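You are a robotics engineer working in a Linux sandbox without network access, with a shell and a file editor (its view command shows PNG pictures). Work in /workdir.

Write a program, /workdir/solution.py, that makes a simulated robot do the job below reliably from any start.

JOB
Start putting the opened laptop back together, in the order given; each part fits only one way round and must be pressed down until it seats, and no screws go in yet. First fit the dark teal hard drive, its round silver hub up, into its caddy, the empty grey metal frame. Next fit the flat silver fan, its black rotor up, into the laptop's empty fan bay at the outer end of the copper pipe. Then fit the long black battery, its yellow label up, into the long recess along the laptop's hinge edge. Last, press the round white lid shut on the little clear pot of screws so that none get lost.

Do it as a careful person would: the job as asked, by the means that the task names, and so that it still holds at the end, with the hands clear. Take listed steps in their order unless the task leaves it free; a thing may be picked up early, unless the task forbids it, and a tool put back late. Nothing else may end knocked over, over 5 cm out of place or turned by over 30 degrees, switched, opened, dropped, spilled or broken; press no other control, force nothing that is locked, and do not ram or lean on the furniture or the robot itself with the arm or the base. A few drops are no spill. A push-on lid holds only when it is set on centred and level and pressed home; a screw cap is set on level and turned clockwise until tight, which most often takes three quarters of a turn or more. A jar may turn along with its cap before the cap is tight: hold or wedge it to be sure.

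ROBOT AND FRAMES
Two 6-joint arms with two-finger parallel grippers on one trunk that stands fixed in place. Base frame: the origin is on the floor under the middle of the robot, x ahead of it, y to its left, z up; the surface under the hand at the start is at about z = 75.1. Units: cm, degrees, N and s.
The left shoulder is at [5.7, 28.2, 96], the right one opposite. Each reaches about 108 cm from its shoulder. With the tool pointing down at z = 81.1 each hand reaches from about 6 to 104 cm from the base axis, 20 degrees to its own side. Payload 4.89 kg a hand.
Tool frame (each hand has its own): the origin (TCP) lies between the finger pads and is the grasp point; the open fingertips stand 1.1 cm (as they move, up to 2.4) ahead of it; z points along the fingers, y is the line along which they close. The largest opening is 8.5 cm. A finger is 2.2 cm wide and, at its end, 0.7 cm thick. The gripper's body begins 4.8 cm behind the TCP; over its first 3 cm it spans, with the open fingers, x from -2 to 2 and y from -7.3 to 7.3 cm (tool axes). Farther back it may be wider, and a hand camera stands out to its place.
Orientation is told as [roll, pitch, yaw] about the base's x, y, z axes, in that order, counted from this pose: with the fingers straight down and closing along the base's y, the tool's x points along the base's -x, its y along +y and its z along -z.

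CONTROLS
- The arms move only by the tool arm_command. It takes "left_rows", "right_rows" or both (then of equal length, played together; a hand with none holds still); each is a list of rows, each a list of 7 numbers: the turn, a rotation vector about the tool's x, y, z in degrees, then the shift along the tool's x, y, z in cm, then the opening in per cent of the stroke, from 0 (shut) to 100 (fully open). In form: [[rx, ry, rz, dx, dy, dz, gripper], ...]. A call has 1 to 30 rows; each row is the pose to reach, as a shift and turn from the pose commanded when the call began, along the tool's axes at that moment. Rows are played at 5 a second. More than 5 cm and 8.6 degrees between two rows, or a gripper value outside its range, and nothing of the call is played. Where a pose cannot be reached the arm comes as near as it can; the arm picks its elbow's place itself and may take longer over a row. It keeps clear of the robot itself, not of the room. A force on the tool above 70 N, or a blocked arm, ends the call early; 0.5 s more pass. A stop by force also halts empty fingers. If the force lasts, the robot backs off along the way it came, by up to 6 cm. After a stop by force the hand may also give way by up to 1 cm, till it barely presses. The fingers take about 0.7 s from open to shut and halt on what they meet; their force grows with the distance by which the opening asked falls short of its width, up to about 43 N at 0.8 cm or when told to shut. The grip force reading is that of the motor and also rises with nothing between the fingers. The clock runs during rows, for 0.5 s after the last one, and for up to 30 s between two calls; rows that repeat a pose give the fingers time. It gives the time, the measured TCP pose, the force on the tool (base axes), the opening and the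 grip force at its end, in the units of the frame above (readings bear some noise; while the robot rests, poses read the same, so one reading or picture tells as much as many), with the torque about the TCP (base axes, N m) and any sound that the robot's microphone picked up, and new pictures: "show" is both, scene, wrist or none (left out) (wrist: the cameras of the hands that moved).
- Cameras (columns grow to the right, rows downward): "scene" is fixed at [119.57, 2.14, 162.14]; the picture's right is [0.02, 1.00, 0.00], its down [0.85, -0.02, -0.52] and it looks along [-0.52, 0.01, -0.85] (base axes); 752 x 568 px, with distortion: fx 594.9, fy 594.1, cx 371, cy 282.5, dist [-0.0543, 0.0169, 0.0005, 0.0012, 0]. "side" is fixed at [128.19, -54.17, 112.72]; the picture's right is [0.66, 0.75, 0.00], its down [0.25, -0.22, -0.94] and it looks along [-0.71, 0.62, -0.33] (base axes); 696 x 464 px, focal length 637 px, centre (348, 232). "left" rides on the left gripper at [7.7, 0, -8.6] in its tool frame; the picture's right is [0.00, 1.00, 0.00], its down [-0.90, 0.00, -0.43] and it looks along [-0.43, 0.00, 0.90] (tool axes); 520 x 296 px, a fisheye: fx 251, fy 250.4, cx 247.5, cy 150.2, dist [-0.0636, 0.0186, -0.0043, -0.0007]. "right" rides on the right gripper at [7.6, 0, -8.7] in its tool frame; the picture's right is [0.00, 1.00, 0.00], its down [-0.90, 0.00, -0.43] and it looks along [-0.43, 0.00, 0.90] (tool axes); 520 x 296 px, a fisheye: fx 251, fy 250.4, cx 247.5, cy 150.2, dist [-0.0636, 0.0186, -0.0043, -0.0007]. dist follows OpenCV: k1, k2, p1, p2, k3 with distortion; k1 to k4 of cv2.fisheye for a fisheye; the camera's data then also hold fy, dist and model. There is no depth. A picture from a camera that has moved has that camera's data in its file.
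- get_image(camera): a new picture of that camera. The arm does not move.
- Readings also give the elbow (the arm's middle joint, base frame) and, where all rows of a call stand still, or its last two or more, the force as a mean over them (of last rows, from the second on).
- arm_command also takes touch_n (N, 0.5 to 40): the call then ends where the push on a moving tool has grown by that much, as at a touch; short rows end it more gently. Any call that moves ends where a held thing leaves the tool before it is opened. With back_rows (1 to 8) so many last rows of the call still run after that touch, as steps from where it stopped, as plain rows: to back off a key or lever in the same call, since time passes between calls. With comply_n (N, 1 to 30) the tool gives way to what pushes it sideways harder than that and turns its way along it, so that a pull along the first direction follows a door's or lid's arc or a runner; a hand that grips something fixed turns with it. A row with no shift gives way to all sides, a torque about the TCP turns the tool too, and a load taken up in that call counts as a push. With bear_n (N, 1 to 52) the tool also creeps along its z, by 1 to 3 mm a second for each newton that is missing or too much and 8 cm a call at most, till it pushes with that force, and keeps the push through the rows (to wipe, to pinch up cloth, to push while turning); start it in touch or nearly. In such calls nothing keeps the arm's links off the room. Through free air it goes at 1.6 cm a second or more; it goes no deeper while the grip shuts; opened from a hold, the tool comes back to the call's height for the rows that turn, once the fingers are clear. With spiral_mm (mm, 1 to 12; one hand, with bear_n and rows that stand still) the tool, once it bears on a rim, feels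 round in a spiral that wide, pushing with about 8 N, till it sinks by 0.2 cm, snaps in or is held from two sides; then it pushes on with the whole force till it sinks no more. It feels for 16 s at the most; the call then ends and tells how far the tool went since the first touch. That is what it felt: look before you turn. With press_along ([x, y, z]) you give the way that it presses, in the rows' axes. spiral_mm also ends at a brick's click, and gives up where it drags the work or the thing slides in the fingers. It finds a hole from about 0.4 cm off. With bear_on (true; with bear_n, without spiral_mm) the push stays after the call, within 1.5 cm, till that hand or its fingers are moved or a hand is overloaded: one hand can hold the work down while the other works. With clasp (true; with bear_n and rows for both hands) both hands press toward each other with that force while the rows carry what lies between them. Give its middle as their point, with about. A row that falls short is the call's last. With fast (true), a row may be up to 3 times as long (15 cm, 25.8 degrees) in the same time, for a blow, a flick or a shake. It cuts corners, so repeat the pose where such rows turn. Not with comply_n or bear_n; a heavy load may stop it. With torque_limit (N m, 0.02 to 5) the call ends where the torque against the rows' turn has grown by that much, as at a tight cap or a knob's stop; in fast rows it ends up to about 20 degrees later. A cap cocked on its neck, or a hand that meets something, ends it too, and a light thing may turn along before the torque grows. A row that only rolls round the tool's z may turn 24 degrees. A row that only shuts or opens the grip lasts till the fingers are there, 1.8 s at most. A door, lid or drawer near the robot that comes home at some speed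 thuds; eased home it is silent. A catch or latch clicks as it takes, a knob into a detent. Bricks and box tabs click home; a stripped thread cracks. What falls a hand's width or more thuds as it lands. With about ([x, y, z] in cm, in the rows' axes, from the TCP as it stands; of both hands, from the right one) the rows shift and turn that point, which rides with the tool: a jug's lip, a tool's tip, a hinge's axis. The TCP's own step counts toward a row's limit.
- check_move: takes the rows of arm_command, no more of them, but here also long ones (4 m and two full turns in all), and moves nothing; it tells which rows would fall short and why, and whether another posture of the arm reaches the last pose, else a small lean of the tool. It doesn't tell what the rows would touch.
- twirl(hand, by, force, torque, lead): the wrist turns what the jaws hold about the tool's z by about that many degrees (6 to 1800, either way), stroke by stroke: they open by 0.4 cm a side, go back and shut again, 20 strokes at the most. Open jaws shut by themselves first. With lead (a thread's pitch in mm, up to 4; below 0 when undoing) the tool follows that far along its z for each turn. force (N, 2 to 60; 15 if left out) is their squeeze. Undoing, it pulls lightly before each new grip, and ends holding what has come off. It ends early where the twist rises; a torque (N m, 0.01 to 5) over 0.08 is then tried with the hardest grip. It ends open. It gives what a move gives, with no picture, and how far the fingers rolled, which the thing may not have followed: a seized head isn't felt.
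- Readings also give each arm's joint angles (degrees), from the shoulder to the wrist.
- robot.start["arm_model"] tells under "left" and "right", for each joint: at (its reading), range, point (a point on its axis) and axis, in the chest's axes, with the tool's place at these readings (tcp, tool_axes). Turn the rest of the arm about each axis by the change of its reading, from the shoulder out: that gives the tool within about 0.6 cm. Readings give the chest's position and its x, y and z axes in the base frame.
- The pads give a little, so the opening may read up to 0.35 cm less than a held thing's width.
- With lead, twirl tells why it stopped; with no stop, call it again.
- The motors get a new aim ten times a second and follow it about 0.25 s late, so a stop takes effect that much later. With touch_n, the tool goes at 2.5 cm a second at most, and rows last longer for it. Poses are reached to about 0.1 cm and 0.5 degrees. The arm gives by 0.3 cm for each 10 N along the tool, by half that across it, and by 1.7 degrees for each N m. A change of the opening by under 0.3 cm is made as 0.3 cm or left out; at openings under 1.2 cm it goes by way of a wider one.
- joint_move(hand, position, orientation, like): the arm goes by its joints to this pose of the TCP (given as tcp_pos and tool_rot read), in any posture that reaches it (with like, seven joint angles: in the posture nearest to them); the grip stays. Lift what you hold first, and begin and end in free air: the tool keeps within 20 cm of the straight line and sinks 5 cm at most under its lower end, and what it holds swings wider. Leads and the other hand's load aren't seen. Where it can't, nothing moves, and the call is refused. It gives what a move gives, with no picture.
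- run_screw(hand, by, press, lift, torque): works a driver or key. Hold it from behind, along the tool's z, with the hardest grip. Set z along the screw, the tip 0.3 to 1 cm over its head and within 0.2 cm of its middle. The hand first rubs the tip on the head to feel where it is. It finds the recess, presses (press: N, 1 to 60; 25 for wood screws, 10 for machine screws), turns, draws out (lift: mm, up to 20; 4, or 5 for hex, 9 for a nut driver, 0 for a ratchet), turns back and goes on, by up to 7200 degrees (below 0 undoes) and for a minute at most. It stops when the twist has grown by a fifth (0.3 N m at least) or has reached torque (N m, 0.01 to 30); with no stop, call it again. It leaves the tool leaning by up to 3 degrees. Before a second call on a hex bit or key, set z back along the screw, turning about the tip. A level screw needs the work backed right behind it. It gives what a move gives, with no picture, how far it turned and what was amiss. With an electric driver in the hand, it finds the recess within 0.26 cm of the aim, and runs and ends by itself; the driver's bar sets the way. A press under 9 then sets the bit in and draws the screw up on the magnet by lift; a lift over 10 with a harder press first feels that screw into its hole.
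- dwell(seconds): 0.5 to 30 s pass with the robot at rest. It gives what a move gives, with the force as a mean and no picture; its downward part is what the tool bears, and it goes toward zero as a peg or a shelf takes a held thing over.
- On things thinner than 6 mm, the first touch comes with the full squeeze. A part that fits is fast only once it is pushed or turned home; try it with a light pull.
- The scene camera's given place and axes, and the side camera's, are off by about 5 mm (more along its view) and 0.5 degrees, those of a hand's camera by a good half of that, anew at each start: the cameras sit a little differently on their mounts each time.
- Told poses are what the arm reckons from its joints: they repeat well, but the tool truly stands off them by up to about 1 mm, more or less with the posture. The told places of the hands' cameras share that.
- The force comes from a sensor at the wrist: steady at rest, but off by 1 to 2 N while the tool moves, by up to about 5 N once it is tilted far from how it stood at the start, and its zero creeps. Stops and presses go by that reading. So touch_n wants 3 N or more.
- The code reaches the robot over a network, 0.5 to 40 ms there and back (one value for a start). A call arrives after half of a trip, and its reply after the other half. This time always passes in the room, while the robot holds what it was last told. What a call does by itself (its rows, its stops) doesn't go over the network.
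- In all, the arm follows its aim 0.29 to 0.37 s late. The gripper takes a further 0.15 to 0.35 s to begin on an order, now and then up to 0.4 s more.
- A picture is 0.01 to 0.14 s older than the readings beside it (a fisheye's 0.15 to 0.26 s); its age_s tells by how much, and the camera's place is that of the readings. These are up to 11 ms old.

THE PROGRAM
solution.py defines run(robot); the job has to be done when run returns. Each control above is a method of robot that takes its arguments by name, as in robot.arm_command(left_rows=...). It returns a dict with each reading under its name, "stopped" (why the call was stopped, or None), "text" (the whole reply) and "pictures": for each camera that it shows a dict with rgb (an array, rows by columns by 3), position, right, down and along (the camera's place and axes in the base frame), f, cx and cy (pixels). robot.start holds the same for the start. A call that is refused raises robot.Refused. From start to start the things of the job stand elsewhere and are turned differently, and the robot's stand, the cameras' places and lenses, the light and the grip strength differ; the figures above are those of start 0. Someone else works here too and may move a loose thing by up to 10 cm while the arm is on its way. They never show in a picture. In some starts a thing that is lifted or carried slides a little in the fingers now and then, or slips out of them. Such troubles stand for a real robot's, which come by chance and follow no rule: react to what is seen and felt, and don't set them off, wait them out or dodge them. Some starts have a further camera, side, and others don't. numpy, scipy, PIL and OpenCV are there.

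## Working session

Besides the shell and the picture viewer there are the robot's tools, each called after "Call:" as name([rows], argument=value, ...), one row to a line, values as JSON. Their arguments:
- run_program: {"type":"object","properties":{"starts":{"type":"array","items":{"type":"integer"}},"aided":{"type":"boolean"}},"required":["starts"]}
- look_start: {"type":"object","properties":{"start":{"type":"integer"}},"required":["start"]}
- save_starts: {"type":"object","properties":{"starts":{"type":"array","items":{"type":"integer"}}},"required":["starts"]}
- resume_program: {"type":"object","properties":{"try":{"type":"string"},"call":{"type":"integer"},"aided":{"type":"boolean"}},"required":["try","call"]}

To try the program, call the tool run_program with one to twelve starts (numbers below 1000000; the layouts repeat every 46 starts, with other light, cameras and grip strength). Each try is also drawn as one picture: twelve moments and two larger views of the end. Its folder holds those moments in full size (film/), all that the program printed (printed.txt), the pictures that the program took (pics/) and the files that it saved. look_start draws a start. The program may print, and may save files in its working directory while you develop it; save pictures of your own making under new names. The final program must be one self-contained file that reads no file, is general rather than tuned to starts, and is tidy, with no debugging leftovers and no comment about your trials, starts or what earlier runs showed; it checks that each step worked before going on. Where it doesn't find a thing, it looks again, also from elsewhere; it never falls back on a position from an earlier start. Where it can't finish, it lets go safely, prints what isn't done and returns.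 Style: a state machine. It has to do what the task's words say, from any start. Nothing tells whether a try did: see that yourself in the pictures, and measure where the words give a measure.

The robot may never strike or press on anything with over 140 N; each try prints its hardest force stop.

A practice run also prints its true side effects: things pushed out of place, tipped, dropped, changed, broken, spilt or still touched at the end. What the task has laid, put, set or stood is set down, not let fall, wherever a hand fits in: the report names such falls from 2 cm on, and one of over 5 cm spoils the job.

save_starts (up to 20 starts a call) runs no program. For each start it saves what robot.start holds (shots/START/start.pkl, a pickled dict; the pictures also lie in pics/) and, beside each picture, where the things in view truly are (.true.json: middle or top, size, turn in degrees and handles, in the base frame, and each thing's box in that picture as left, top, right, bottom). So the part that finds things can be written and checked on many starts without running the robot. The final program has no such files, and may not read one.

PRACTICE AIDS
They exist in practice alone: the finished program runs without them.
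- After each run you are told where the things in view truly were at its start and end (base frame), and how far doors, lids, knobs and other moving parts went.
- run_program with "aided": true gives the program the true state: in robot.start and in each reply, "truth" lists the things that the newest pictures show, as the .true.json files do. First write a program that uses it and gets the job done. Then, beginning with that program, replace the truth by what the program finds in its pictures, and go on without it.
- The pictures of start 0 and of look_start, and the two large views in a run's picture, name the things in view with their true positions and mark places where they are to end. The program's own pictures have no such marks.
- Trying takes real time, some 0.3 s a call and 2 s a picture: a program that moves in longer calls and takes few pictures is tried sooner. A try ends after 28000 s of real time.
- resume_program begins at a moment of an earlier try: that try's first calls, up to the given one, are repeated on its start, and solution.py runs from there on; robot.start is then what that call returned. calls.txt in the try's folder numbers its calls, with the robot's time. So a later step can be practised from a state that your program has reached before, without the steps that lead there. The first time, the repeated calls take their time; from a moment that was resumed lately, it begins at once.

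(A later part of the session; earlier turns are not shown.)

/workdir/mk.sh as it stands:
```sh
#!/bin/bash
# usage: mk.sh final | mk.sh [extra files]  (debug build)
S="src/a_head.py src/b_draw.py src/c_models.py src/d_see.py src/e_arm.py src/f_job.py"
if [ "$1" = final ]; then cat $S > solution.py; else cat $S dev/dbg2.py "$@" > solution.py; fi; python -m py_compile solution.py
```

```bash
cd /workdir && cat src/a_head.py src/b_draw.py src/c_models.py
```

```text
"""Put the hard drive, the fan and the battery back in place and shut the pot of screws.

Every thing is known by a small drawing of its top side. A drawing is searched for in a
picture, then fitted to the picture's edges, which gives the thing's pose. A state machine
takes each part through the same states: find, pick, carry, set down, inspect and press.
Units are cm, degrees and N; poses are in the robot's base frame.
"""
import re
from collections import Counter
from contextlib import suppress
from dataclasses import dataclass
from functools import cached_property
from itertools import product

import cv2
import numpy as np
from scipy.ndimage import gaussian_filter1d
from scipy.spatial.transform import Rotation

UP = np.array([0.0, 0.0, 1.0])
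FLIP = np.diag([-1.0, 1.0, -1.0])
TABLE_Z = 75.1
TABLE_AREA = ((31.0, 108.0), (-35.0, 40.0))


# ------------------------------------------------------------------ geometry

def wrap(angle):
    return (angle + 180.0) % 360.0 - 180.0


def turn(vector):
    return Rotation.from_rotvec(vector, degrees=True).as_matrix()


def along(angle):
    return np.array([np.cos(np.radians(angle)), np.sin(np.radians(angle)), 0.0])


class Pose:
    """A place p and the axes R (as columns) of a frame."""

    def __init__(self, p, R):
        self.p, self.R = np.array(p, float), np.array(R, float)

    @staticmethod
    def flat(x, y, z=0.0, yaw=0.0):
        return Pose([x, y, z], turn(UP * yaw))

    def __matmul__(self, other):
        return Pose(self.p + self.R @ other.p, self.R @ other.R)

    def __call__(self, points):
        return np.asarray(points, float) @ self.R.T + self.p

    def inverse(self):
        return Pose(-self.R.T @ self.p, self.R.T)

    def moved(self, shift):
        return Pose(self.p + shift, self.R)

    def raised(self, height):
        return self.moved(UP * height)

    def at_height(self, z):
        return self.raised(z - self.p[2])

    def nudged(self, step):
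        """The pose shifted by step[:3] and turned by step[3:], both along its own axes."""
        return self @ Pose(step[:3], turn(step[3:]))

    @property
    def yaw(self):
        return float(np.degrees(np.arctan2(self.R[1, 0] - self.R[0, 1], self.R[0, 0] + self.R[1, 1])))

    @property
    def tilt(self):
        return float(np.degrees(np.arccos(min(1.0, abs(self.R[2, 2])))))

    def levelled(self):
        return Pose.flat(*self.p, self.yaw)


def slant(angle):
    return float(np.sin(np.radians(abs(angle))))


def apart(a, b):
    """The level distance between two poses."""
    return float(np.linalg.norm((a.p - b.p)[:2]))


# ------------------------------------------------------------------ drawings of the things

CLOTH, BLACK, DARK, GREY = (95, 60, 44), (28, 28, 26), (52, 52, 48), (95, 95, 92)
STEEL, PALE, WHITE = (140, 138, 132), (170, 172, 168), (205, 203, 198)
TEAL, BLUE, SKY, GREEN = (32, 72, 70), (58, 80, 105), (65, 115, 165), (48, 96, 52)
GOLD, YELLOW, COPPER = (150, 122, 60), (212, 188, 55), (172, 105, 65)


def box(x0, x1, y0, y1):
    return [(x0, y0), (x1, y0), (x1, y1), (x0, y1)]


def disc(x, y, radius):
    return [(x + radius * np.cos(a), y + radius * np.sin(a)) for a in np.radians(np.arange(0, 360, 7.5))]


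class Drawing:
    """A thing's top side as patches (colour, height, outline), painted in their order.

    The edges of patches with a height are used for fitting; those with None only give the look.
    """
    GRAIN = 0.02

    def __init__(self, name, top, patches, pitch=0.2, round_=False):
        self.name, self.top, self.round = name, top, round_
        corners = np.concatenate([outline for _, _, outline in patches])
        self.low, self.high = corners.min(0), corners.max(0)
        self.hull = cv2.convexHull(corners.astype(np.float32))[:, 0]
        self.origin = self.low - 1.5
        width, height = np.ceil((self.high + 1.5 - self.origin) / self.GRAIN).astype(int)
        self.paint = np.full((height, width, 3), CLOTH, np.uint8)
        self.cover = np.zeros((height, width), np.uint8)
        for colour, _, outline in patches:
            outline = [np.round(self.pixels(outline) * 16).astype(np.int32)]
            cv2.fillPoly(self.paint, outline, colour, shift=4)
            cv2.fillPoly(self.cover, outline, 255, shift=4)
        samples = np.concatenate([self.trace(z, outline, pitch) for _, z, outline in patches if z is not None])
        sides = [self.colours(samples[:, :2] + d * samples[:, 3:5]) for d in (-0.04, 0.04)]
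        samples = samples[np.abs(sides[0] - sides[1]).max(1) > 15]
        self.points, self.normals = samples[:, :3], samples[:, 3:]

    @staticmethod
    def trace(z, outline, pitch):
        """Points along an outline, away from its corners, with their normals."""
        loop = np.array(list(outline) + [outline[0]], float)
        run = np.r_[0, np.cumsum(np.linalg.norm(np.diff(loop, axis=0), axis=1))]
        count = max(8, int(run[-1] / pitch))
        spots = (np.arange(count) + 0.5) * run[-1] / count
        before, at, after = (np.c_[np.interp(s, run, loop[:, 0]), np.interp(s, run, loop[:, 1])]
                             for s in ((spots + d) % run[-1] for d in (-0.07, 0, 0.07)))
        chord = after - before
        length = np.linalg.norm(chord, axis=1)
        rows = np.c_[at, np.full(count, z), chord[:, 1] / length, -chord[:, 0] / length, np.zeros(count)]
        return rows[length > 0.131]

    @cached_property
    def rim(self):
        """Points on the table all round the thing."""
        return self.trace(0.0, self.hull, 0.8)[:, :3]

    def pixels(self, points):
        return (np.asarray(points) - self.origin) / self.GRAIN

    def colours(self, points):
        return sample(self.paint, self.pixels(points))

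    def template(self, yaw, grain):
        """The colours and the weights of the drawing turned by yaw, centred on its origin."""
        frame = Pose.flat(0, 0, 0, yaw)
        half = np.ceil((np.abs(self.hull @ frame.R[:2, :2].T).max(0) + 0.6) / grain).astype(int)
        fine = [(np.arange((2 * h + 1) * 3) - 3 * h - 1) * grain / 3 for h in half]
        spots = self.pixels(np.dstack(np.meshgrid(*fine)) @ frame.R[:2, :2])
        colour, cover = (cv2.resize(sample(layer, spots), tuple(2 * half + 1), interpolation=cv2.INTER_AREA)
                         for layer in (self.paint, self.cover))
        weight = cv2.dilate(cover, cv2.getStructuringElement(cv2.MORPH_ELLIPSE, (2 * int(0.55 / grain) + 1,) * 2))
        return cv2.GaussianBlur(colour, (0, 0), 0.7), (weight > 20).astype(np.float32)


def sample(image, pixels):
    """The image's values at the given (column, row) places, of any shape."""
    pixels = np.asarray(pixels, np.float32)
    grid = pixels.reshape(len(pixels), -1, 2)
    values = cv2.remap(image, grid, None, cv2.INTER_LINEAR, borderMode=cv2.BORDER_REPLICATE)
    return values.reshape(pixels.shape[:-1] + image.shape[2:]).astype(np.float32)


# Each drawing has its origin on the thing's underside; the laptop's is on the table under it.
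DRIVE = Drawing("hard drive", 0.7, [
    (DARK, None, box(-5, 5, -3.5, 3.5)),
    (GOLD, None, box(-5, -4.55, -2.05, 2.25)),
    (TEAL, None, [(-4.52, -3.3), (1.24, -3.31), (2.19, -2.4), (2.2, 2.82), (1.59, 3.31), (-4.52, 3.3)]),
    (PALE, 0.67, disc(-0.4, 0, 1.12)), (GOLD, None, disc(-0.4, 0, 0.97)), (PALE, None, disc(-0.4, 0, 0.45)),
    *[(STEEL, 0.7, disc(x, y, 0.31)) for x in (-3.6, 4.06) for y in (-3.085, 3.085)],
    (PALE, 0.69, box(-2.54, -1.97, -2.33, -1.28)), (PALE, 0.6, box(2.8, 3.61, 1.17, 2.02)),
    *[(PALE, 0.6, disc(x, y, 0.19)) for x, y in ((2.61, 0.49), (4.21, 0.99), (3.61, -2.01))]])

CADDY = Drawing("caddy", 0.5, [
    (DARK, None, box(-5, 4.8, -3.55, 3.55)),
    (CLOTH, 0.06, box(-4.2, 3.61, -2.78, 2.8)),
    (GREY, None, box(4.1, 4.8, -3.55, 3.55)),
    (STEEL, 0.47, box(4.75, 4.86, -3.5, 3.5)),
    (STEEL, 0.52, box(4.8, 5.8, 2.49, 3.16)), (STEEL, 0.52, box(4.8, 5.8, -3.14, -2.45)),
    (STEEL, 0.49, disc(5.85, 2.82, 0.33)), (STEEL, 0.49, disc(5.85, -2.82, 0.33)),
    (STEEL, 0.86, box(-6.05, 4.9, 3.56, 3.66)), (STEEL, 0.86, box(-6.05, 4.9, -3.63, -3.53)),
    (STEEL, 0.87, disc(-6.02, 3.32, 0.31)), (STEEL, 0.87, disc(-6.02, -3.25, 0.31)),
    *[(DARK, None, disc(x, y, 0.12)) for x, y in ((5.85, 2.82), (5.85, -2.82), (-6.02, 3.32), (-6.02, -3.25))]],
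    pitch=0.25)

FAN = Drawing("fan", 0.7, [
    (PALE, 0.71, [(-3.47, -3.1), (0.44, -3.0), (1.61, -2.72), (2.32, -2.26), (2.86, -1.63), (3.17, -0.84),
                  (3.35, 0.23), (3.19, 1.29), (2.79, 2.36), (2.16, 3.19), (1.32, 3.8), (0.61, 4.04),
                  (-0.71, 4.21), (-3.49, 4.06)]),
    (WHITE, None, box(-3.6, -2.65, -0.4, 3.2)),
    (BLACK, 0.68, disc(-0.02, -0.02, 1.99)), (DARK, None, disc(0, 0, 1.15))])

BATTERY = Drawing("battery", 1.0, [
    (DARK, None, [(-14.35, -1.15), (-5.2, -1.15), (-5.2, -1.7), (14.35, -1.55), (14.35, 1.7), (-14.35, 1.7)]),
    (YELLOW, 0.98, box(-5.14, 4.84, -1.63, -0.43)), (WHITE, 0.98, box(4.84, 9.59, -1.63, -0.43))])

POT = Drawing("pot", 1.65, [(STEEL, 1.65, disc(0, 0, 1.66)), (CLOTH, 1.65, disc(0, 0, 1.56))], pitch=0.15, round_=True)

LID = Drawing("lid", 0.7, [(WHITE, 0.68, disc(0, 0, 1.86))], pitch=0.15, round_=True)

LAPTOP = Drawing("laptop", 1.4, [
    (DARK, None, box(-17.45, 17.45, -12.3, 12.2)),
    (PALE, None, box(-16.7, 17, -3.8, 8.65)), (PALE, None, box(-15, -3.6, -11.6, -3.7)),
    (BLUE, None, box(-3, 17.3, -12, 1)),
    (DARK, 1.04, box(-12.57, -5.64, -10.52, -4.99)), (DARK, 1.03, box(-14.34, -13.33, -10.91, -7.74)),
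    (DARK, None, box(-2, 0.4, 6.1, 8.3)), (DARK, None, box(2.7, 6.6, 6.15, 8.3)), (DARK, None, box(6, 8.2, 1.2, 3)),
    (DARK, 1.1, box(9.8, 13.65, 8.59, 9.6)),
    (WHITE, 1.55, box(-1.54, 0.41, 6.86, 7.73)),
    (GREEN, None, box(3.65, 5.85, 1, 3.9)), (WHITE, 1.66, box(3.65, 5.85, 1.6, 3.25)),
    (STEEL, 1.43, [(14.01, 9.25), (17.1, 9.36), (17.06, 11.39), (15.42, 11.38), (15.3, 10.52), (14.06, 10.41)]),
    (DARK, 1.46, disc(14.52, 9.92, 0.19)), (DARK, 1.46, disc(16.18, 9.93, 0.19)),
    (GREY, 1.47, [(-17.52, 9.83), (-14.38, 9.76), (-14.45, 10.36), (-15.83, 10.41), (-15.88, 11.28), (-17.52, 11.22)]),
    (STEEL, None, box(15.9, 16.9, 1.2, 8.3)),
    (COPPER, None, [(5.75, -3.25), (11.14, -3.19), (12.77, -2.8), (14.14, -2.13), (15.18, -1.11), (15.73, 0.03),
                    (15.95, 1.24), (15.9, 4.78), (14.95, 4.78), (14.95, 0.6), (14.2, -0.9), (13.28, -1.63),
                    (11.98, -2.17), (10.56, -2.37), (5.73, -2.59)]),
    (DARK, 2.03, box(14.88, 15.91, 1.42, 1.99)), (WHITE, 2.05, box(14.95, 15.9, 4.76, 8.43)),
    (YELLOW, 1.85, box(16.06, 17.41, 0.36, 1.06)),
    *[(WHITE, 1.7, disc(x, y, 0.29)) for x, y in ((10.54, -0.22), (11.24, -0.23), (11.93, -0.49), (11.84, -1.25))],
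    (WHITE, 1.56, box(9.62, 10.2, 0, 1.03)),
    (GREEN, None, box(4.3, 11.2, -7.65, -5)), (WHITE, 1.66, box(5.19, 10.52, -6.86, -5.75)),
    (WHITE, 1.56, box(13.77, 15.38, -5.1, -4.37)), (WHITE, 1.73, box(15.86, 17.37, -4.67, -3.07)),
    (WHITE, 1.74, box(15.38, 17.41, -8.56, -7.35)), (WHITE, None, box(1.89, 3.15, -11.35, -10)),
    *[(DARK, 1.05, disc(x, y, 0.14)) for x, y in ((-11.07, 7.93), (-7.4, 7.93), (-7.42, 4.93), (-10.32, 2.93),
                                                 (-6.3, 2.97), (-11.02, 0.97), (-6.98, 1.0), (-15.37, 3.0))],
    (GREY, 1.02, box(-5.37, -3.8, 5.65, 6.29)), (GREY, 1.02, box(-5.37, -3.81, -0.06, 0.59))], pitch=0.25)
```

```bash
cd /workdir && cat src/d_see.py; cat dev/dbg2.py; ls runs | tail -5
```

```text
# ------------------------------------------------------------------ seeing

LYING = (5.0, 5.0, 0.0, 0.0, 0.0, 30.0)      # how far a pose may differ from the guess: shifts, turns
LOOSE = (2.0, 2.0, 0.4, 5.0, 5.0, 20.0)
HELD = (2.0, 2.0, 0.02, 0.0, 0.0, 20.0)
SLID = (2.0, 2.0, 0.3, 0.0, 8.0, 20.0)
KNOWN = (0.1, 0.1, 0.0, 0.0, 0.0, 0.1)
MOUNT_PLAY = (0.4, 0.4, 0.4, 0.4, 0.4, 0.4)
GOOD_FIT = 0.4
SURE_FIT = 0.7


class View:
    """A picture with its camera. A hand camera's view also knows the hand, which hides things."""

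    def __init__(self, picture, mount=None, tool=None, opening=None):
        self.data, self.tool, self.opening = picture, tool, opening
        self.rgb = np.asarray(picture["rgb"], np.float32)
        axes = np.array([picture[name] for name in ("right", "down", "along")], float).T
        self.told = Pose(picture["position"], Rotation.from_matrix(axes).as_matrix())
        self.camera = self.told if mount is None else self.told.nudged(mount)
        self.screens = []

    def project(self, points, camera=None):
        x, y, z = np.moveaxis((camera or self.camera).inverse()(points), -1, 0)
        k = self.data.get("dist")
        if self.data.get("model") == "fisheye":
            radius = np.hypot(x, y) + 1e-9
            angle = np.minimum(np.arctan2(radius, z), 1.35)
            scale = angle * np.polyval([k[3], k[2], k[1], k[0], 1], angle ** 2) / radius
            x, y = x * scale, y * scale
        else:
            x, y = np.clip(x / np.maximum(z, 1e-3), -1.5, 1.5), np.clip(y / np.maximum(z, 1e-3), -1.5, 1.5)
            if k is not None:
                r2 = x * x + y * y
                gain = np.polyval([k[4], k[1], k[0], 1], r2)
                x, y = (x * gain + 2 * k[2] * x * y + k[3] * (r2 + 2 * x * x),
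                        y * gain + 2 * k[3] * x * y + k[2] * (r2 + 2 * y * y))
        return np.stack([self.data["f"] * x + self.data["cx"],
                         self.data.get("fy", self.data["f"]) * y + self.data["cy"]], -1)

    def shows(self, points):
        """Which points lie in the picture and are hidden neither by the hand nor by a screen."""
        pixels = self.project(points)
        shown = ((pixels > 3) & (pixels < np.array(self.rgb.shape[1::-1]) - 4)).all(-1)
        if self.tool is not None:
            shown &= np.linalg.norm(pixels - [self.data["cx"], self.data["cy"]], axis=-1) < 215
            eye, ends = (self.tool.inverse()(p) for p in (self.camera.p, points))
            for x in (1.3, 0.0, -1.3):
                share = (eye[0] - x) / np.maximum(eye[0] - ends[..., 0], 1e-3)
                _, y, z = np.moveaxis(eye + (ends - eye) * share[..., None], -1, 0)
                behind = tip_reach(self.opening) + 0.25 - z
                beside = np.abs(y) - self.opening / 2
                finger = (beside > -0.2 - 1.2 * np.maximum(behind - 3.5, 0)) & (beside < 1.2 + 0.9 * behind)
                shown &= ~((share < 1.03) & (behind > 0) & (finger | (z < -3.6)))
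        for drawing, pose in self.screens:
            eye, ends = (pose.inverse()(p) for p in (self.camera.p, points))
            for z in (0.0, drawing.top):
                share = (eye[2] - z) / np.maximum(eye[2] - ends[..., 2], 1e-3)
                spot = (eye + (ends - eye) * share[..., None])[..., :2]
                inside = (np.linalg.norm(spot, axis=-1) < drawing.high[0] + 0.1 if drawing.round else
                          ((spot > drawing.low - 0.05) & (spot < drawing.high + 0.05)).all(-1))
                shown &= ~(inside & (share < 1.0))
        return shown

    @cached_property
    def cloth(self):
        """1 where the picture shows the tablecloth, which is reddish and has little blue."""
        red, green, blue = np.moveaxis(np.log(cv2.GaussianBlur(self.rgb, (0, 0), 2.0) + 4.0), -1, 0)
        redness = red - green
        brown = redness > np.percentile(redness, 75)
        return ((redness > 0.2 * np.median(redness[brown])) & (blue < np.median(blue[brown]) + 0.75)).astype(np.float32)

    def from_above(self, area, z, grain):
        """The picture laid flat on a plane, rows along y; its known part; the first cell's place."""
        xs, ys = (np.arange(low, high, grain) for low, high in area)
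        points = np.dstack(np.meshgrid(xs, ys) + (np.full((len(ys), len(xs)), z),))
        blur = 0.4 * grain * self.data["f"] / (1.2 * (self.camera.p[2] - z))
        return (sample(cv2.GaussianBlur(self.rgb, (0, 0), blur), self.project(points)),
                self.shows(points), points[0, 0])


def tones(rgb):
    """Brightness and two colour differences, in which light and colour cast are mere offsets."""
    r, g, b = np.moveaxis(np.log(rgb + 12.0), -1, 0)
    return np.dstack([(r + g + b) / 3, 2.5 * (r - g), 1.5 * (g - b)]).astype(np.float32)


def likeness_of_pattern(drawing, rgb, known, grain):
    """For each cell of a flat picture: how well the drawing matches there, and at which yaw."""
    image = tones(rgb)
    image = (image - np.median(image[known], 0)) * known[..., None]
    energy = (image ** 2).sum(2)
    best, best_yaw = np.zeros(known.shape, np.float32), np.zeros(known.shape)

    def summed(layer, kernel):
        return cv2.filter2D(layer, -1, kernel, borderType=cv2.BORDER_CONSTANT)

    for yaw in np.arange(-180, 180, 5 if drawing is BATTERY else 7.5):
        colours, weight = drawing.template(yaw, grain)
        weight /= weight.sum()
        pattern = tones(colours)
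        pattern -= np.tensordot(weight, pattern, 2)
        spread = np.sum(weight[..., None] * pattern ** 2)
        match = sum(summed(image[..., c], weight * pattern[..., c]) for c in range(3))
        variance = summed(energy, weight) - (summed(image, weight) ** 2).sum(2)
        likeness = match / np.sqrt(spread * (np.maximum(variance, 0) + 0.1 * spread))
        best_yaw[likeness > best] = yaw
        best = np.maximum(best, likeness)
    return best, best_yaw


def likeness_of_circle(drawing, rgb, known, grain):
    """The same for the lid, a pale disc, and for the pot, of which only the pale rim shows."""
    blue = np.log(rgb[..., 2] + 12.0)
    blue[~known] = np.median(blue[known])
    size, votes = blue.shape[::-1], np.zeros(blue.shape, np.float32)

    def at(radius, angle):
        shift = np.c_[np.eye(2), -along(angle)[:2] * radius / grain]
        return cv2.warpAffine(blue, shift, size, borderMode=cv2.BORDER_REPLICATE)

    angles = np.arange(0, 360, 15)
    for angle in angles:
        if drawing is POT:
            contrast = (at(1.61, angle) - np.maximum(at(1.3, angle), at(1.92, angle))) / 0.2
        else:
            inner = at(1.6, angle)
            contrast = (inner - at(2.1, angle) - 2 * np.abs(inner - at(0.7, angle))) / 0.4
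        votes += np.clip(contrast, -0.3, 1)
    return votes / len(angles), np.zeros(blue.shape)


def search(drawing, view, area, z, count=3):
    """The likeliest poses of a thing that lies at height z, with their likeness."""
    size = np.max(drawing.high - drawing.low)
    grain = 0.1 if drawing.round else float(np.clip(size / 40, 0.2, 0.35 if drawing is BATTERY else 0.6))
    area = [(low - size / 2, high + size / 2) for low, high in area]
    rgb, known, corner = view.from_above(area, z + drawing.top, grain)
    if known.sum() < 50:
        return []
    best, yaws = (likeness_of_circle if drawing.round else likeness_of_pattern)(drawing, rgb, known, grain)
    for axis, (low, high) in enumerate(TABLE_AREA):
        places = corner[axis] + np.arange(best.shape[1 - axis]) * grain
        best *= np.expand_dims((places > low) & (places < high), axis)
    found = []
    for _ in range(count):
        _, likeness, _, (column, row) = cv2.minMaxLoc(best)
        if likeness < 0.3:
            break
        found.append((likeness, Pose.flat(corner[0] + column * grain, corner[1] + row * grain, z, yaws[row, column])))
        cv2.circle(best, (column, row), int(max(2.0, size / 4) / grain), 0, -1)
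    return found


def match_edges(drawing, pose, view, reach):
    """For each edge point in view: where the picture shows it, within reach pixels across the edge.

    Gives the points, their places and normals in the picture, and how alike they look.
    """
    shown = view.shows(pose(drawing.points))
    if drawing is LID:      # on the camera's side its wall may look just like its top
        shown &= np.sum((pose.inverse()(view.camera.p) - drawing.points) * drawing.normals, 1) < 0.5
    points, normals = drawing.points[shown], drawing.normals[shown]
    if len(points) == 0:
        return points, np.zeros((0, 2)), np.zeros((0, 2)), np.zeros(0)
    at = view.project(pose(points))
    across, tangent = ((view.project(pose(points + 0.01 * d)) - at) / 0.01 for d in (normals, np.cross(UP, normals)))
    tangent /= np.linalg.norm(tangent, axis=1, keepdims=True) + 1e-9
    normal = tangent[:, ::-1] * [1, -1]
    scale = np.sum(across * normal, 1)
    normal *= np.sign(scale)[:, None]
    steps = np.arange(-24, 25) / 6 / np.maximum(np.abs(scale), 1.0)[:, None]
    expected = drawing.colours(points[:, None, :2] + steps[..., None] * normals[:, None, :2])
    expected = gaussian_filter1d(expected, 5.0, axis=1, order=1, mode="nearest")[:, 9:40:3] * 6
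    offsets = np.arange(-2 * reach - 8, 2 * reach + 9) / 2
    line = at[:, None] + offsets[:, None] * normal[:, None]
    seen = sum(sample(view.rgb, line + side * tangent[:, None]) for side in (-1, 0, 1)) / 3
    seen = gaussian_filter1d(seen, 0.8, axis=1, order=1, mode="nearest")[:, 2:-2] * 2
    windows = np.lib.stride_tricks.sliding_window_view(seen, expected.shape[1], axis=1)
    wanted = np.sum(expected ** 2, (1, 2))[:, None] + 1e-6
    overlap = np.einsum("nsck,nkc->ns", windows, expected)
    likeness = overlap / np.sqrt(wanted * (np.sum(windows ** 2, (2, 3)) + 0.02 * wanted + 6))
    merit = np.maximum(likeness, 0) ** 2 * np.minimum(overlap / wanted, 0.6) * (1 - 0.3 * np.linspace(-1, 1, likeness.shape[1]) ** 2)
    peak = (overlap[:, 1:-1] >= overlap[:, :-2]) & (overlap[:, 1:-1] >= overlap[:, 2:])
    rows, k = np.arange(len(at)), np.argmax(merit[:, 1:-1] * peak, 1) + 1
    before, top, after = (overlap[rows, k + d] for d in (-1, 0, 1))
    shift = (k + np.clip(0.5 * (after - before) / np.maximum(2 * top - before - after, 1e-6), -1, 1) - 2 * reach - 1) / 2
    return points, at + shift[:, None] * normal, normal, likeness[rows, k] * peak[rows, k - 1]


@dataclass
class Sighting:
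    pose: Pose
    fit: float                  # the share of the edges in view that lie where the drawing has them
    shown: float                # the share of the drawing's edges that were in view
    mount: np.ndarray = None


def fit_drawing(drawing, guess, views, play=LYING, reaches=(12, 6, 3, 2), mount=None):
    """Fit a pose to the edges in the views; with a mount given, fit the camera's mount as well."""
    play = np.r_[play, MOUNT_PLAY if mount is not None else np.zeros(6)]
    play[3:6] *= not drawing.round
    free = np.flatnonzero(play)
    state = np.r_[np.zeros(6), np.zeros(6) if mount is None else mount]

    def misfit(state):
        pose = guess.nudged(state[:6])
        return np.concatenate([
            np.sum((view.project(pose(points), None if mount is None else view.told.nudged(state[6:])) - at) * normal, 1)
            for view, (points, at, normal, _) in zip(views, matches)])

    for reach in reaches:
        if mount is not None:
            for view in views:
                view.camera = view.told.nudged(state[6:])
        matches = [match_edges(drawing, guess.nudged(state[:6]), view, reach) for view in views]
        likeness = np.concatenate([match[3] for match in matches])
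        if len(likeness) < 12:
            return Sighting(guess, 0.0, 0.0, mount)
        errors = misfit(state)
        slopes = np.array([misfit(state + 0.01 * np.eye(12)[k]) - errors for k in free]).T / 0.01
        step = np.zeros(len(free))
        for width in np.geomspace(reach / 2, max(reach / 8, 0.4), 8):
            weights = np.clip((likeness - 0.4) / 0.5, 0, 1) ** 2 / (1 + ((errors + slopes @ step) / width) ** 2) ** 2
            step = -np.linalg.solve((slopes.T * weights) @ slopes + np.diag(play[free] ** -2.0),
                                    (slopes.T * weights) @ errors + state[free] / play[free] ** 2)
        state[free] += step
    agreeing = (np.abs(misfit(state)) < 0.8) & (likeness > 0.6)
    return Sighting(guess.nudged(state[:6]), float(agreeing.mean()), len(agreeing) / len(drawing.points), state[6:])


def recognise(drawing, view, guesses, loose):
    """The best sighting of a thing near the guesses, or None. A loose thing may lie on top of another."""
    area = [(centre - 11.0, centre + 11.0) for centre in guesses[0].p[:2]]
    found = [pose for height in ((0.0, 1.5) if loose else (0.0,))
             for _, pose in search(drawing, view, area, TABLE_Z + height, 2)]
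    sightings = []
    for pose in guesses + found:
        if loose:
            sighting = fit_drawing(drawing, pose, [view], LOOSE, (12, 8, 5, 3, 2))
            pose = sighting.pose
        if not loose or pose.p[2] < TABLE_Z + 0.4:
            flat = fit_drawing(drawing, pose.levelled().at_height(TABLE_Z), [view])
            sighting = sighting if loose and sighting.fit > flat.fit + 0.08 else flat
        sightings.append(sighting)
    best = max(sightings, key=lambda sighting: sighting.fit * min(sighting.shown, 0.5))
    return best if best.fit > (GOOD_FIT if drawing is CADDY else SURE_FIT) and best.shown > 0.2 else None


class Floorplan:
    """How far each place on the table is from the things that lie there, but for one of them."""
    GRAIN = 0.25

    def __init__(self, views, poses, but):
        xs, ys = (np.arange(low, high, self.GRAIN) for low, high in TABLE_AREA)
        points = np.dstack(np.meshgrid(xs, ys) + (np.full((len(ys), len(xs)), TABLE_Z),))
        self.corner = points[0, 0, :2]
        taken = np.zeros(points.shape[:2], np.uint8)
        for view in views:
            taken |= view.shows(points) & (sample(view.cloth, view.project(points)) < 0.5)
        own = [self.cells(poses[but](but.rim)).round().astype(np.int32)]
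        cv2.fillPoly(taken, own, 0)
        cv2.polylines(taken, own, True, 0, 6)
        taken = cv2.morphologyEx(taken, cv2.MORPH_OPEN, np.ones((3, 3), np.uint8))
        for drawing, pose in poses.items():
            if drawing is not but:
                cv2.fillPoly(taken, [self.cells(pose(drawing.rim)).round().astype(np.int32)], 1)
        self.room = (cv2.distanceTransform(1 - taken, cv2.DIST_L2, 5)
                     - cv2.distanceTransform(taken, cv2.DIST_L2, 5)) * self.GRAIN

    def cells(self, points):
        return (points[:, :2] - self.corner) / self.GRAIN

    def clearance(self, points):
        return float(sample(self.room, self.cells(points)).min())


def tip_reach(opening):
    """How far the fingertips stand ahead of the TCP: they swing forward as the hand shuts."""
    return float(np.interp(opening, [0, 1.7, 3.0, 3.7, 4.7, 5.9, 7.0, 7.8, 8.5],
                           [2.36, 2.41, 2.32, 2.24, 2.10, 1.89, 1.61, 1.33, 1.07]))


# ---- debugging hooks
import pickle, time, traceback
import builtins
TRACE=open('trace.txt','w'); SUM=[]
def print(*a,**k):
    builtins.print(*a,**k,file=TRACE); TRACE.flush()
    if a and str(a[0]).startswith(('Stopped','Not done','Traceback')): builtins.print(*a)
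LOG=[]; TRUE={}; CLOCK=[0.0]; CALLS=[0]
def P(p): return 'None' if p is None else '(%.2f %.2f %.2f | %.2f t%.1f)'%(*p.p,p.yaw,p.tilt)
def SS(s): return 'None' if s is None else '%s fit %.2f shown %.2f'%(P(s.pose),s.fit,s.shown)
def dump(): pickle.dump(LOG,open('log.pkl','wb'))
class Spy:
    def __init__(s,robot): s.r=robot; s.start=robot.start; s.Refused=robot.Refused
    def __getattr__(s,n):
        f=getattr(s.r,n)
        def g(**k):
            r=f(**k); CALLS[0]+=1; CLOCK[0]=r.get('time',CLOCK[0]); s.last=r
            for t in r.get('truth',[]) or []: TRUE[t['name']]=t
            extra=[l[:160] for l in r.get('text','').split('\n') if l.startswith('heard')]
            if r.get('stopped') and 'by as much as' not in r['stopped']: extra.append('STOP '+r['stopped'][:100])
            extra+=[l[:200] for l in r.get('text','').split('\n') if 'out of reach' in l]
            if any('out of reach' in e for e in extra): SUM.append('SHORT')
            if any('pop' in e for e in extra): SUM.append('pop')
            if extra: print('      >> t%.0f'%CLOCK[0],*extra)
            return r
        return g
_vinit=View.__init__
def _vi(self,picture,mount=None,tool=None,opening=None):
    _vinit(self,picture,mount,tool,opening); self.number=len(LOG)
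    pose=None if tool is None else tool@Pose([0,0,0],FLIP)
    LOG.append(dict(pic=dict(picture,rgb=cv2.imencode('.png',np.asarray(picture['rgb']))[1].tobytes()),mount=mount,pose=pose and (pose.p,pose.R),w=opening,side='',truth=dict(TRUE),fits=[],time=CLOCK[0]))
View.__init__=_vi
_fit=fit_drawing; QUIET=[0]
def _note(d,s,views,g):
    for v in views: LOG[v.number]['fits'].append((d.name,s.pose.p,s.pose.R,s.fit,s.shown,[(x.name,p.p,p.R) for x,p in v.screens],g.p,g.R))
def fit_drawing(d,g,views,*a,**k):
    s=_fit(d,g,views,*a,**k)
    if not QUIET[0]:
        _note(d,s,views,g); print('     v%d %s %s moved %.2f'%(views[0].number,d.name,SS(s),apart(s.pose,g)),np.round(s.mount,2) if k.get('mount') is not None else '')
    else: QUIET.append(round(s.fit,2))
    return s
_rec=recognise
def recognise(d,v,g,loose):
    QUIET[:]=[1]; s=_rec(d,v,g,loose); all_=QUIET[1:]; QUIET[:]=[0]
    print('     v%d REC %s %s'%(v.number,d.name,SS(s)),all_)
    g=g[0]
    if s: _note(d,s,[v],g)
    else: LOG[v.number]['miss']=(d.name,g.p,g.R)
    return s
_lah=Job.look_at_held
def _l(self):
    QUIET[:]=[1]; v=_lah(self); all_=QUIET[1:]; QUIET[:]=[0]; d=self.step.part
    print('     v%d HELD %s'%(v.number,P(self.held)),all_); _note(d,Sighting(self.poses[d],max(all_),1),[v],self.poses[d]); return v
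Job.look_at_held=_l
def _wrap(name):
    f=getattr(Job,name)
    def g(self):
        print('t%.0f c%d %s %s [%s]'%(CLOCK[0],CALLS[0],name.upper(),self.step.part.name,self.hand.side),end=' ')
        if name=='judge': print('miss',P(self.seated().inverse()@self.poses[self.step.part]),'snapped',self.ear.snapped,end='')
        if name=='pick': print(self.grip.hand.side,self.grip.spot[0],self.grip.yaw,self.grip.lean,'spare %.1f %.1f'%(self.grip.spare(self.poses[self.step.part]),self.grip.spare(self.seated())),'aside',P(self.aside),end='')
        if name in('lower','let_go','carry','put_aside'): print('held',P(self.held),'w',self.hand.opening,end='')
        if name=='let_go' and self.held is not None: print(' miss',P(self.seated().inverse()@self.hand.pose@self.held),end='')
        print(); JOB[:]=[self]
        if self.step.part.name!=LAST[0]: LAST[0]=self.step.part.name; SUM.append(LAST[0])
        if name not in('judge','plan','survey'): SUM.append(dict(find='f',slide='SLIDE',pick='p',carry='c',lower='l',put_aside='ASIDE',let_go='g' if self.hand.opening>self.step.width-.35 else 'SLIP',press='P')[name])
        return f(self)
    g.__name__=name; setattr(Job,name,g)
JOB=[]; LAST=['']
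for _n in 'survey find judge plan slide pick carry lower put_aside let_go press'.split(): _wrap(_n)
_fd=Hand.feel_down
def _f(self,goal,*a,**k):
    t=_fd(self,goal,*a,**k); print('     feel',t,'off goal',P(goal.inverse()@self.pose),'tip %.2f'%(self.tip_z-TABLE_Z),'F',self.force,'w',self.opening); return t
Hand.feel_down=_f
_pu=Hand.push
def _p(self,force):
    z=self.pose.p[2]; Fs=[]; rd=self.read
    def r(reply): rd(reply); Fs.append(round(self.force[2]))
    self.read=r; _pu(self,force); del self.read; print('     push',Fs,'sank %.2f'%(z-self.pose.p[2]),self.ear.snapped)
Hand.push=_p
_run=run
def run(robot):
    try: _run(Spy(robot))
    except Exception: traceback.print_exc(); print(traceback.format_exc())
    finally: print('END t%.0f'%CLOCK[0]); builtins.print(' '.join(SUM)); dump()
027_start58
028_start46
028_start51
028_start58
028_start73
```

```bash
cd /workdir && ./mk.sh && cat dev/show.py && ls runs/028_start58 && grep -n "DROP" runs/028_start58/trace.txt runs/028_start73/trace.txt runs/028_start51/trace.txt | head -70
```

```text
exec(open('/workdir/dev/vis.py').read())
D={d.name:d for d in (DRIVE,CADDY,FAN,BATTERY,POT,LID,LAPTOP)}
def getlog(run): return pickle.load(open(glob.glob(f'/workdir/runs/{run}*/log.pkl')[0],'rb'))
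def mkview(e):
    if isinstance(e['pic']['rgb'],bytes): e['pic']=dict(e['pic'],rgb=cv2.imdecode(np.frombuffer(e['pic']['rgb'],np.uint8),1))
    if e['pose'] is None: return View(e['pic'])
    return View(e['pic'],e['mount'],Pose(*e['pose'])@Pose([0,0,0],FLIP),e['w'])
if __name__=='__main__':
    L=getlog(sys.argv[1]); f=float(sys.argv[3]) if len(sys.argv)>3 else 1.5; ims=[]
    if sys.argv[2]=='list':
        for i,e in enumerate(L): print(i,e['side'],e['time'],[(x[0],round(x[3],2)) for x in e['fits']])
        sys.exit()
    for i in eval('['+sys.argv[2]+']'):
        e=L[i]; v=mkview(e); im=np.ascontiguousarray(viz.up(viz.gam(v.rgb),f))
        if len(sys.argv)<=4:
          for n,p,R,fit,shown,scr,*_ in {x[0]:x for x in e['fits']}.values():
            v.screens=[(D[a],Pose(b,c)) for a,b,c in scr]; overlay(v,D[n],Pose(p,R),f,(255,0,255) if n not in ('caddy','laptop','pot') else (0,255,0),im)
        ims.append(viz.lab(im,'%d t%.0f '%(i,e['time'])+' '.join('%s %.2f'%(x[0][:4],x[3]) for x in e['fits'][-3:])))
    viz.save('/workdir/tmp/a.png',viz.sheet(ims,max(1,int(1600/ims[0].shape[1]))))
calls.txt
film
film.png
log.pkl
pics
printed.txt
solution.py
trace.txt
runs/028_start58/trace.txt:13:DROP drop (0.33 0.98 1.85 | -0.94 t0.0)
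runs/028_start58/trace.txt:194:DROP drop (0.22 -11.81 1.78 | 1.23 t0.0)
runs/028_start58/trace.txt:206:DROP drop (-1.41 -19.98 1.78 | 0.15 t0.0)
runs/028_start58/trace.txt:218:DROP drop (-2.36 -19.15 1.78 | 3.53 t0.0)
runs/028_start58/trace.txt:230:DROP drop (-0.31 -14.79 1.78 | 2.31 t0.0)
runs/028_start58/trace.txt:242:DROP drop (0.55 -1.11 1.78 | 3.62 t0.0)
runs/028_start58/trace.txt:263:DROP drop (-1.47 -15.84 1.78 | -4.81 t0.0)
runs/028_start58/trace.txt:285:DROP drop (-0.17 -7.54 1.78 | 0.20 t0.0)
runs/028_start58/trace.txt:297:DROP drop (-0.65 -20.70 1.78 | 0.72 t0.0)
runs/028_start58/trace.txt:309:DROP drop (-0.48 -13.03 1.78 | -0.55 t0.0)
runs/028_start58/trace.txt:321:DROP drop (-1.55 -1.03 1.78 | 0.26 t0.0)
runs/028_start58/trace.txt:343:DROP drop (0.12 -7.50 1.78 | 0.30 t0.0)
runs/028_start58/trace.txt:355:DROP drop (-0.20 -14.35 1.78 | 1.41 t0.0)
runs/028_start58/trace.txt:367:DROP drop (-0.37 -10.21 1.78 | -1.36 t0.0)
runs/028_start58/trace.txt:379:DROP drop (-0.36 -1.69 1.78 | 2.12 t0.0)
runs/028_start73/trace.txt:14:DROP drop (3.91 23.85 1.85 | 1.52 t0.0)
runs/028_start73/trace.txt:26:DROP drop (0.07 2.68 1.85 | 1.52 t0.0)
runs/028_start73/trace.txt:38:DROP drop (3.96 22.87 1.85 | 0.58 t0.0)
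runs/028_start73/trace.txt:211:DROP drop (0.42 -8.50 1.78 | 2.14 t0.0)
runs/028_start73/trace.txt:223:DROP drop (0.06 -5.62 1.78 | 3.46 t0.0)
runs/028_start73/trace.txt:235:DROP drop (0.51 -0.43 1.78 | -4.51 t0.0)
runs/028_start73/trace.txt:247:DROP drop (-0.53 -13.01 1.78 | 1.92 t0.0)
runs/028_start73/trace.txt:259:DROP drop (-0.50 -0.56 1.78 | 0.07 t0.0)
runs/028_start73/trace.txt:280:DROP drop (-0.68 -2.79 1.78 | -2.76 t0.0)
runs/028_start73/trace.txt:292:DROP drop (-0.22 -1.14 1.78 | -3.65 t0.0)
runs/028_start73/trace.txt:313:DROP drop (-0.14 0.49 1.78 | 0.60 t0.0)
runs/028_start51/trace.txt:21:DROP drop (-0.44 2.27 1.85 | -0.79 t0.0)
runs/028_start51/trace.txt:33:DROP drop (1.23 -0.11 1.85 | 1.66 t0.0)
runs/028_start51/trace.txt:54:DROP drop (-0.10 -0.38 1.85 | -1.33 t0.0)
runs/028_start51/trace.txt:66:DROP drop (1.83 19.28 1.85 | -2.70 t0.0)
runs/028_start51/trace.txt:239:DROP drop (0.50 -6.73 1.78 | 3.32 t0.0)
runs/028_start51/trace.txt:251:DROP drop (0.48 -0.97 1.78 | 0.57 t0.0)
runs/028_start51/trace.txt:272:DROP drop (-0.33 -0.67 1.78 | -0.32 t0.0)
runs/028_start51/trace.txt:293:DROP drop (-0.76 -6.27 1.78 | 2.81 t0.0)
runs/028_start51/trace.txt:305:DROP drop (-1.53 -8.63 1.78 | -0.58 t0.0)
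runs/028_start51/trace.txt:317:DROP drop (-0.92 -6.82 1.78 | -4.51 t0.0)
runs/028_start51/trace.txt:329:DROP drop (-0.18 -3.01 1.78 | -3.55 t0.0)
runs/028_start51/trace.txt:341:DROP drop (0.19 0.15 1.78 | 4.40 t0.0)
runs/028_start51/trace.txt:362:DROP drop (-0.09 -1.16 1.78 | -3.91 t0.0)
runs/028_start51/trace.txt:383:DROP drop (-0.66 -9.87 1.78 | -2.92 t0.0)
runs/028_start51/trace.txt:395:DROP drop (-1.30 -9.94 1.78 | 0.03 t0.0)
runs/028_start51/trace.txt:407:DROP drop (-0.42 -7.10 1.78 | 1.58 t0.0)
runs/028_start51/trace.txt:419:DROP drop (0.12 -6.74 1.78 | -4.26 t0.0)
runs/028_start51/trace.txt:431:DROP drop (-0.87 -11.05 1.78 | -2.86 t0.0)
```

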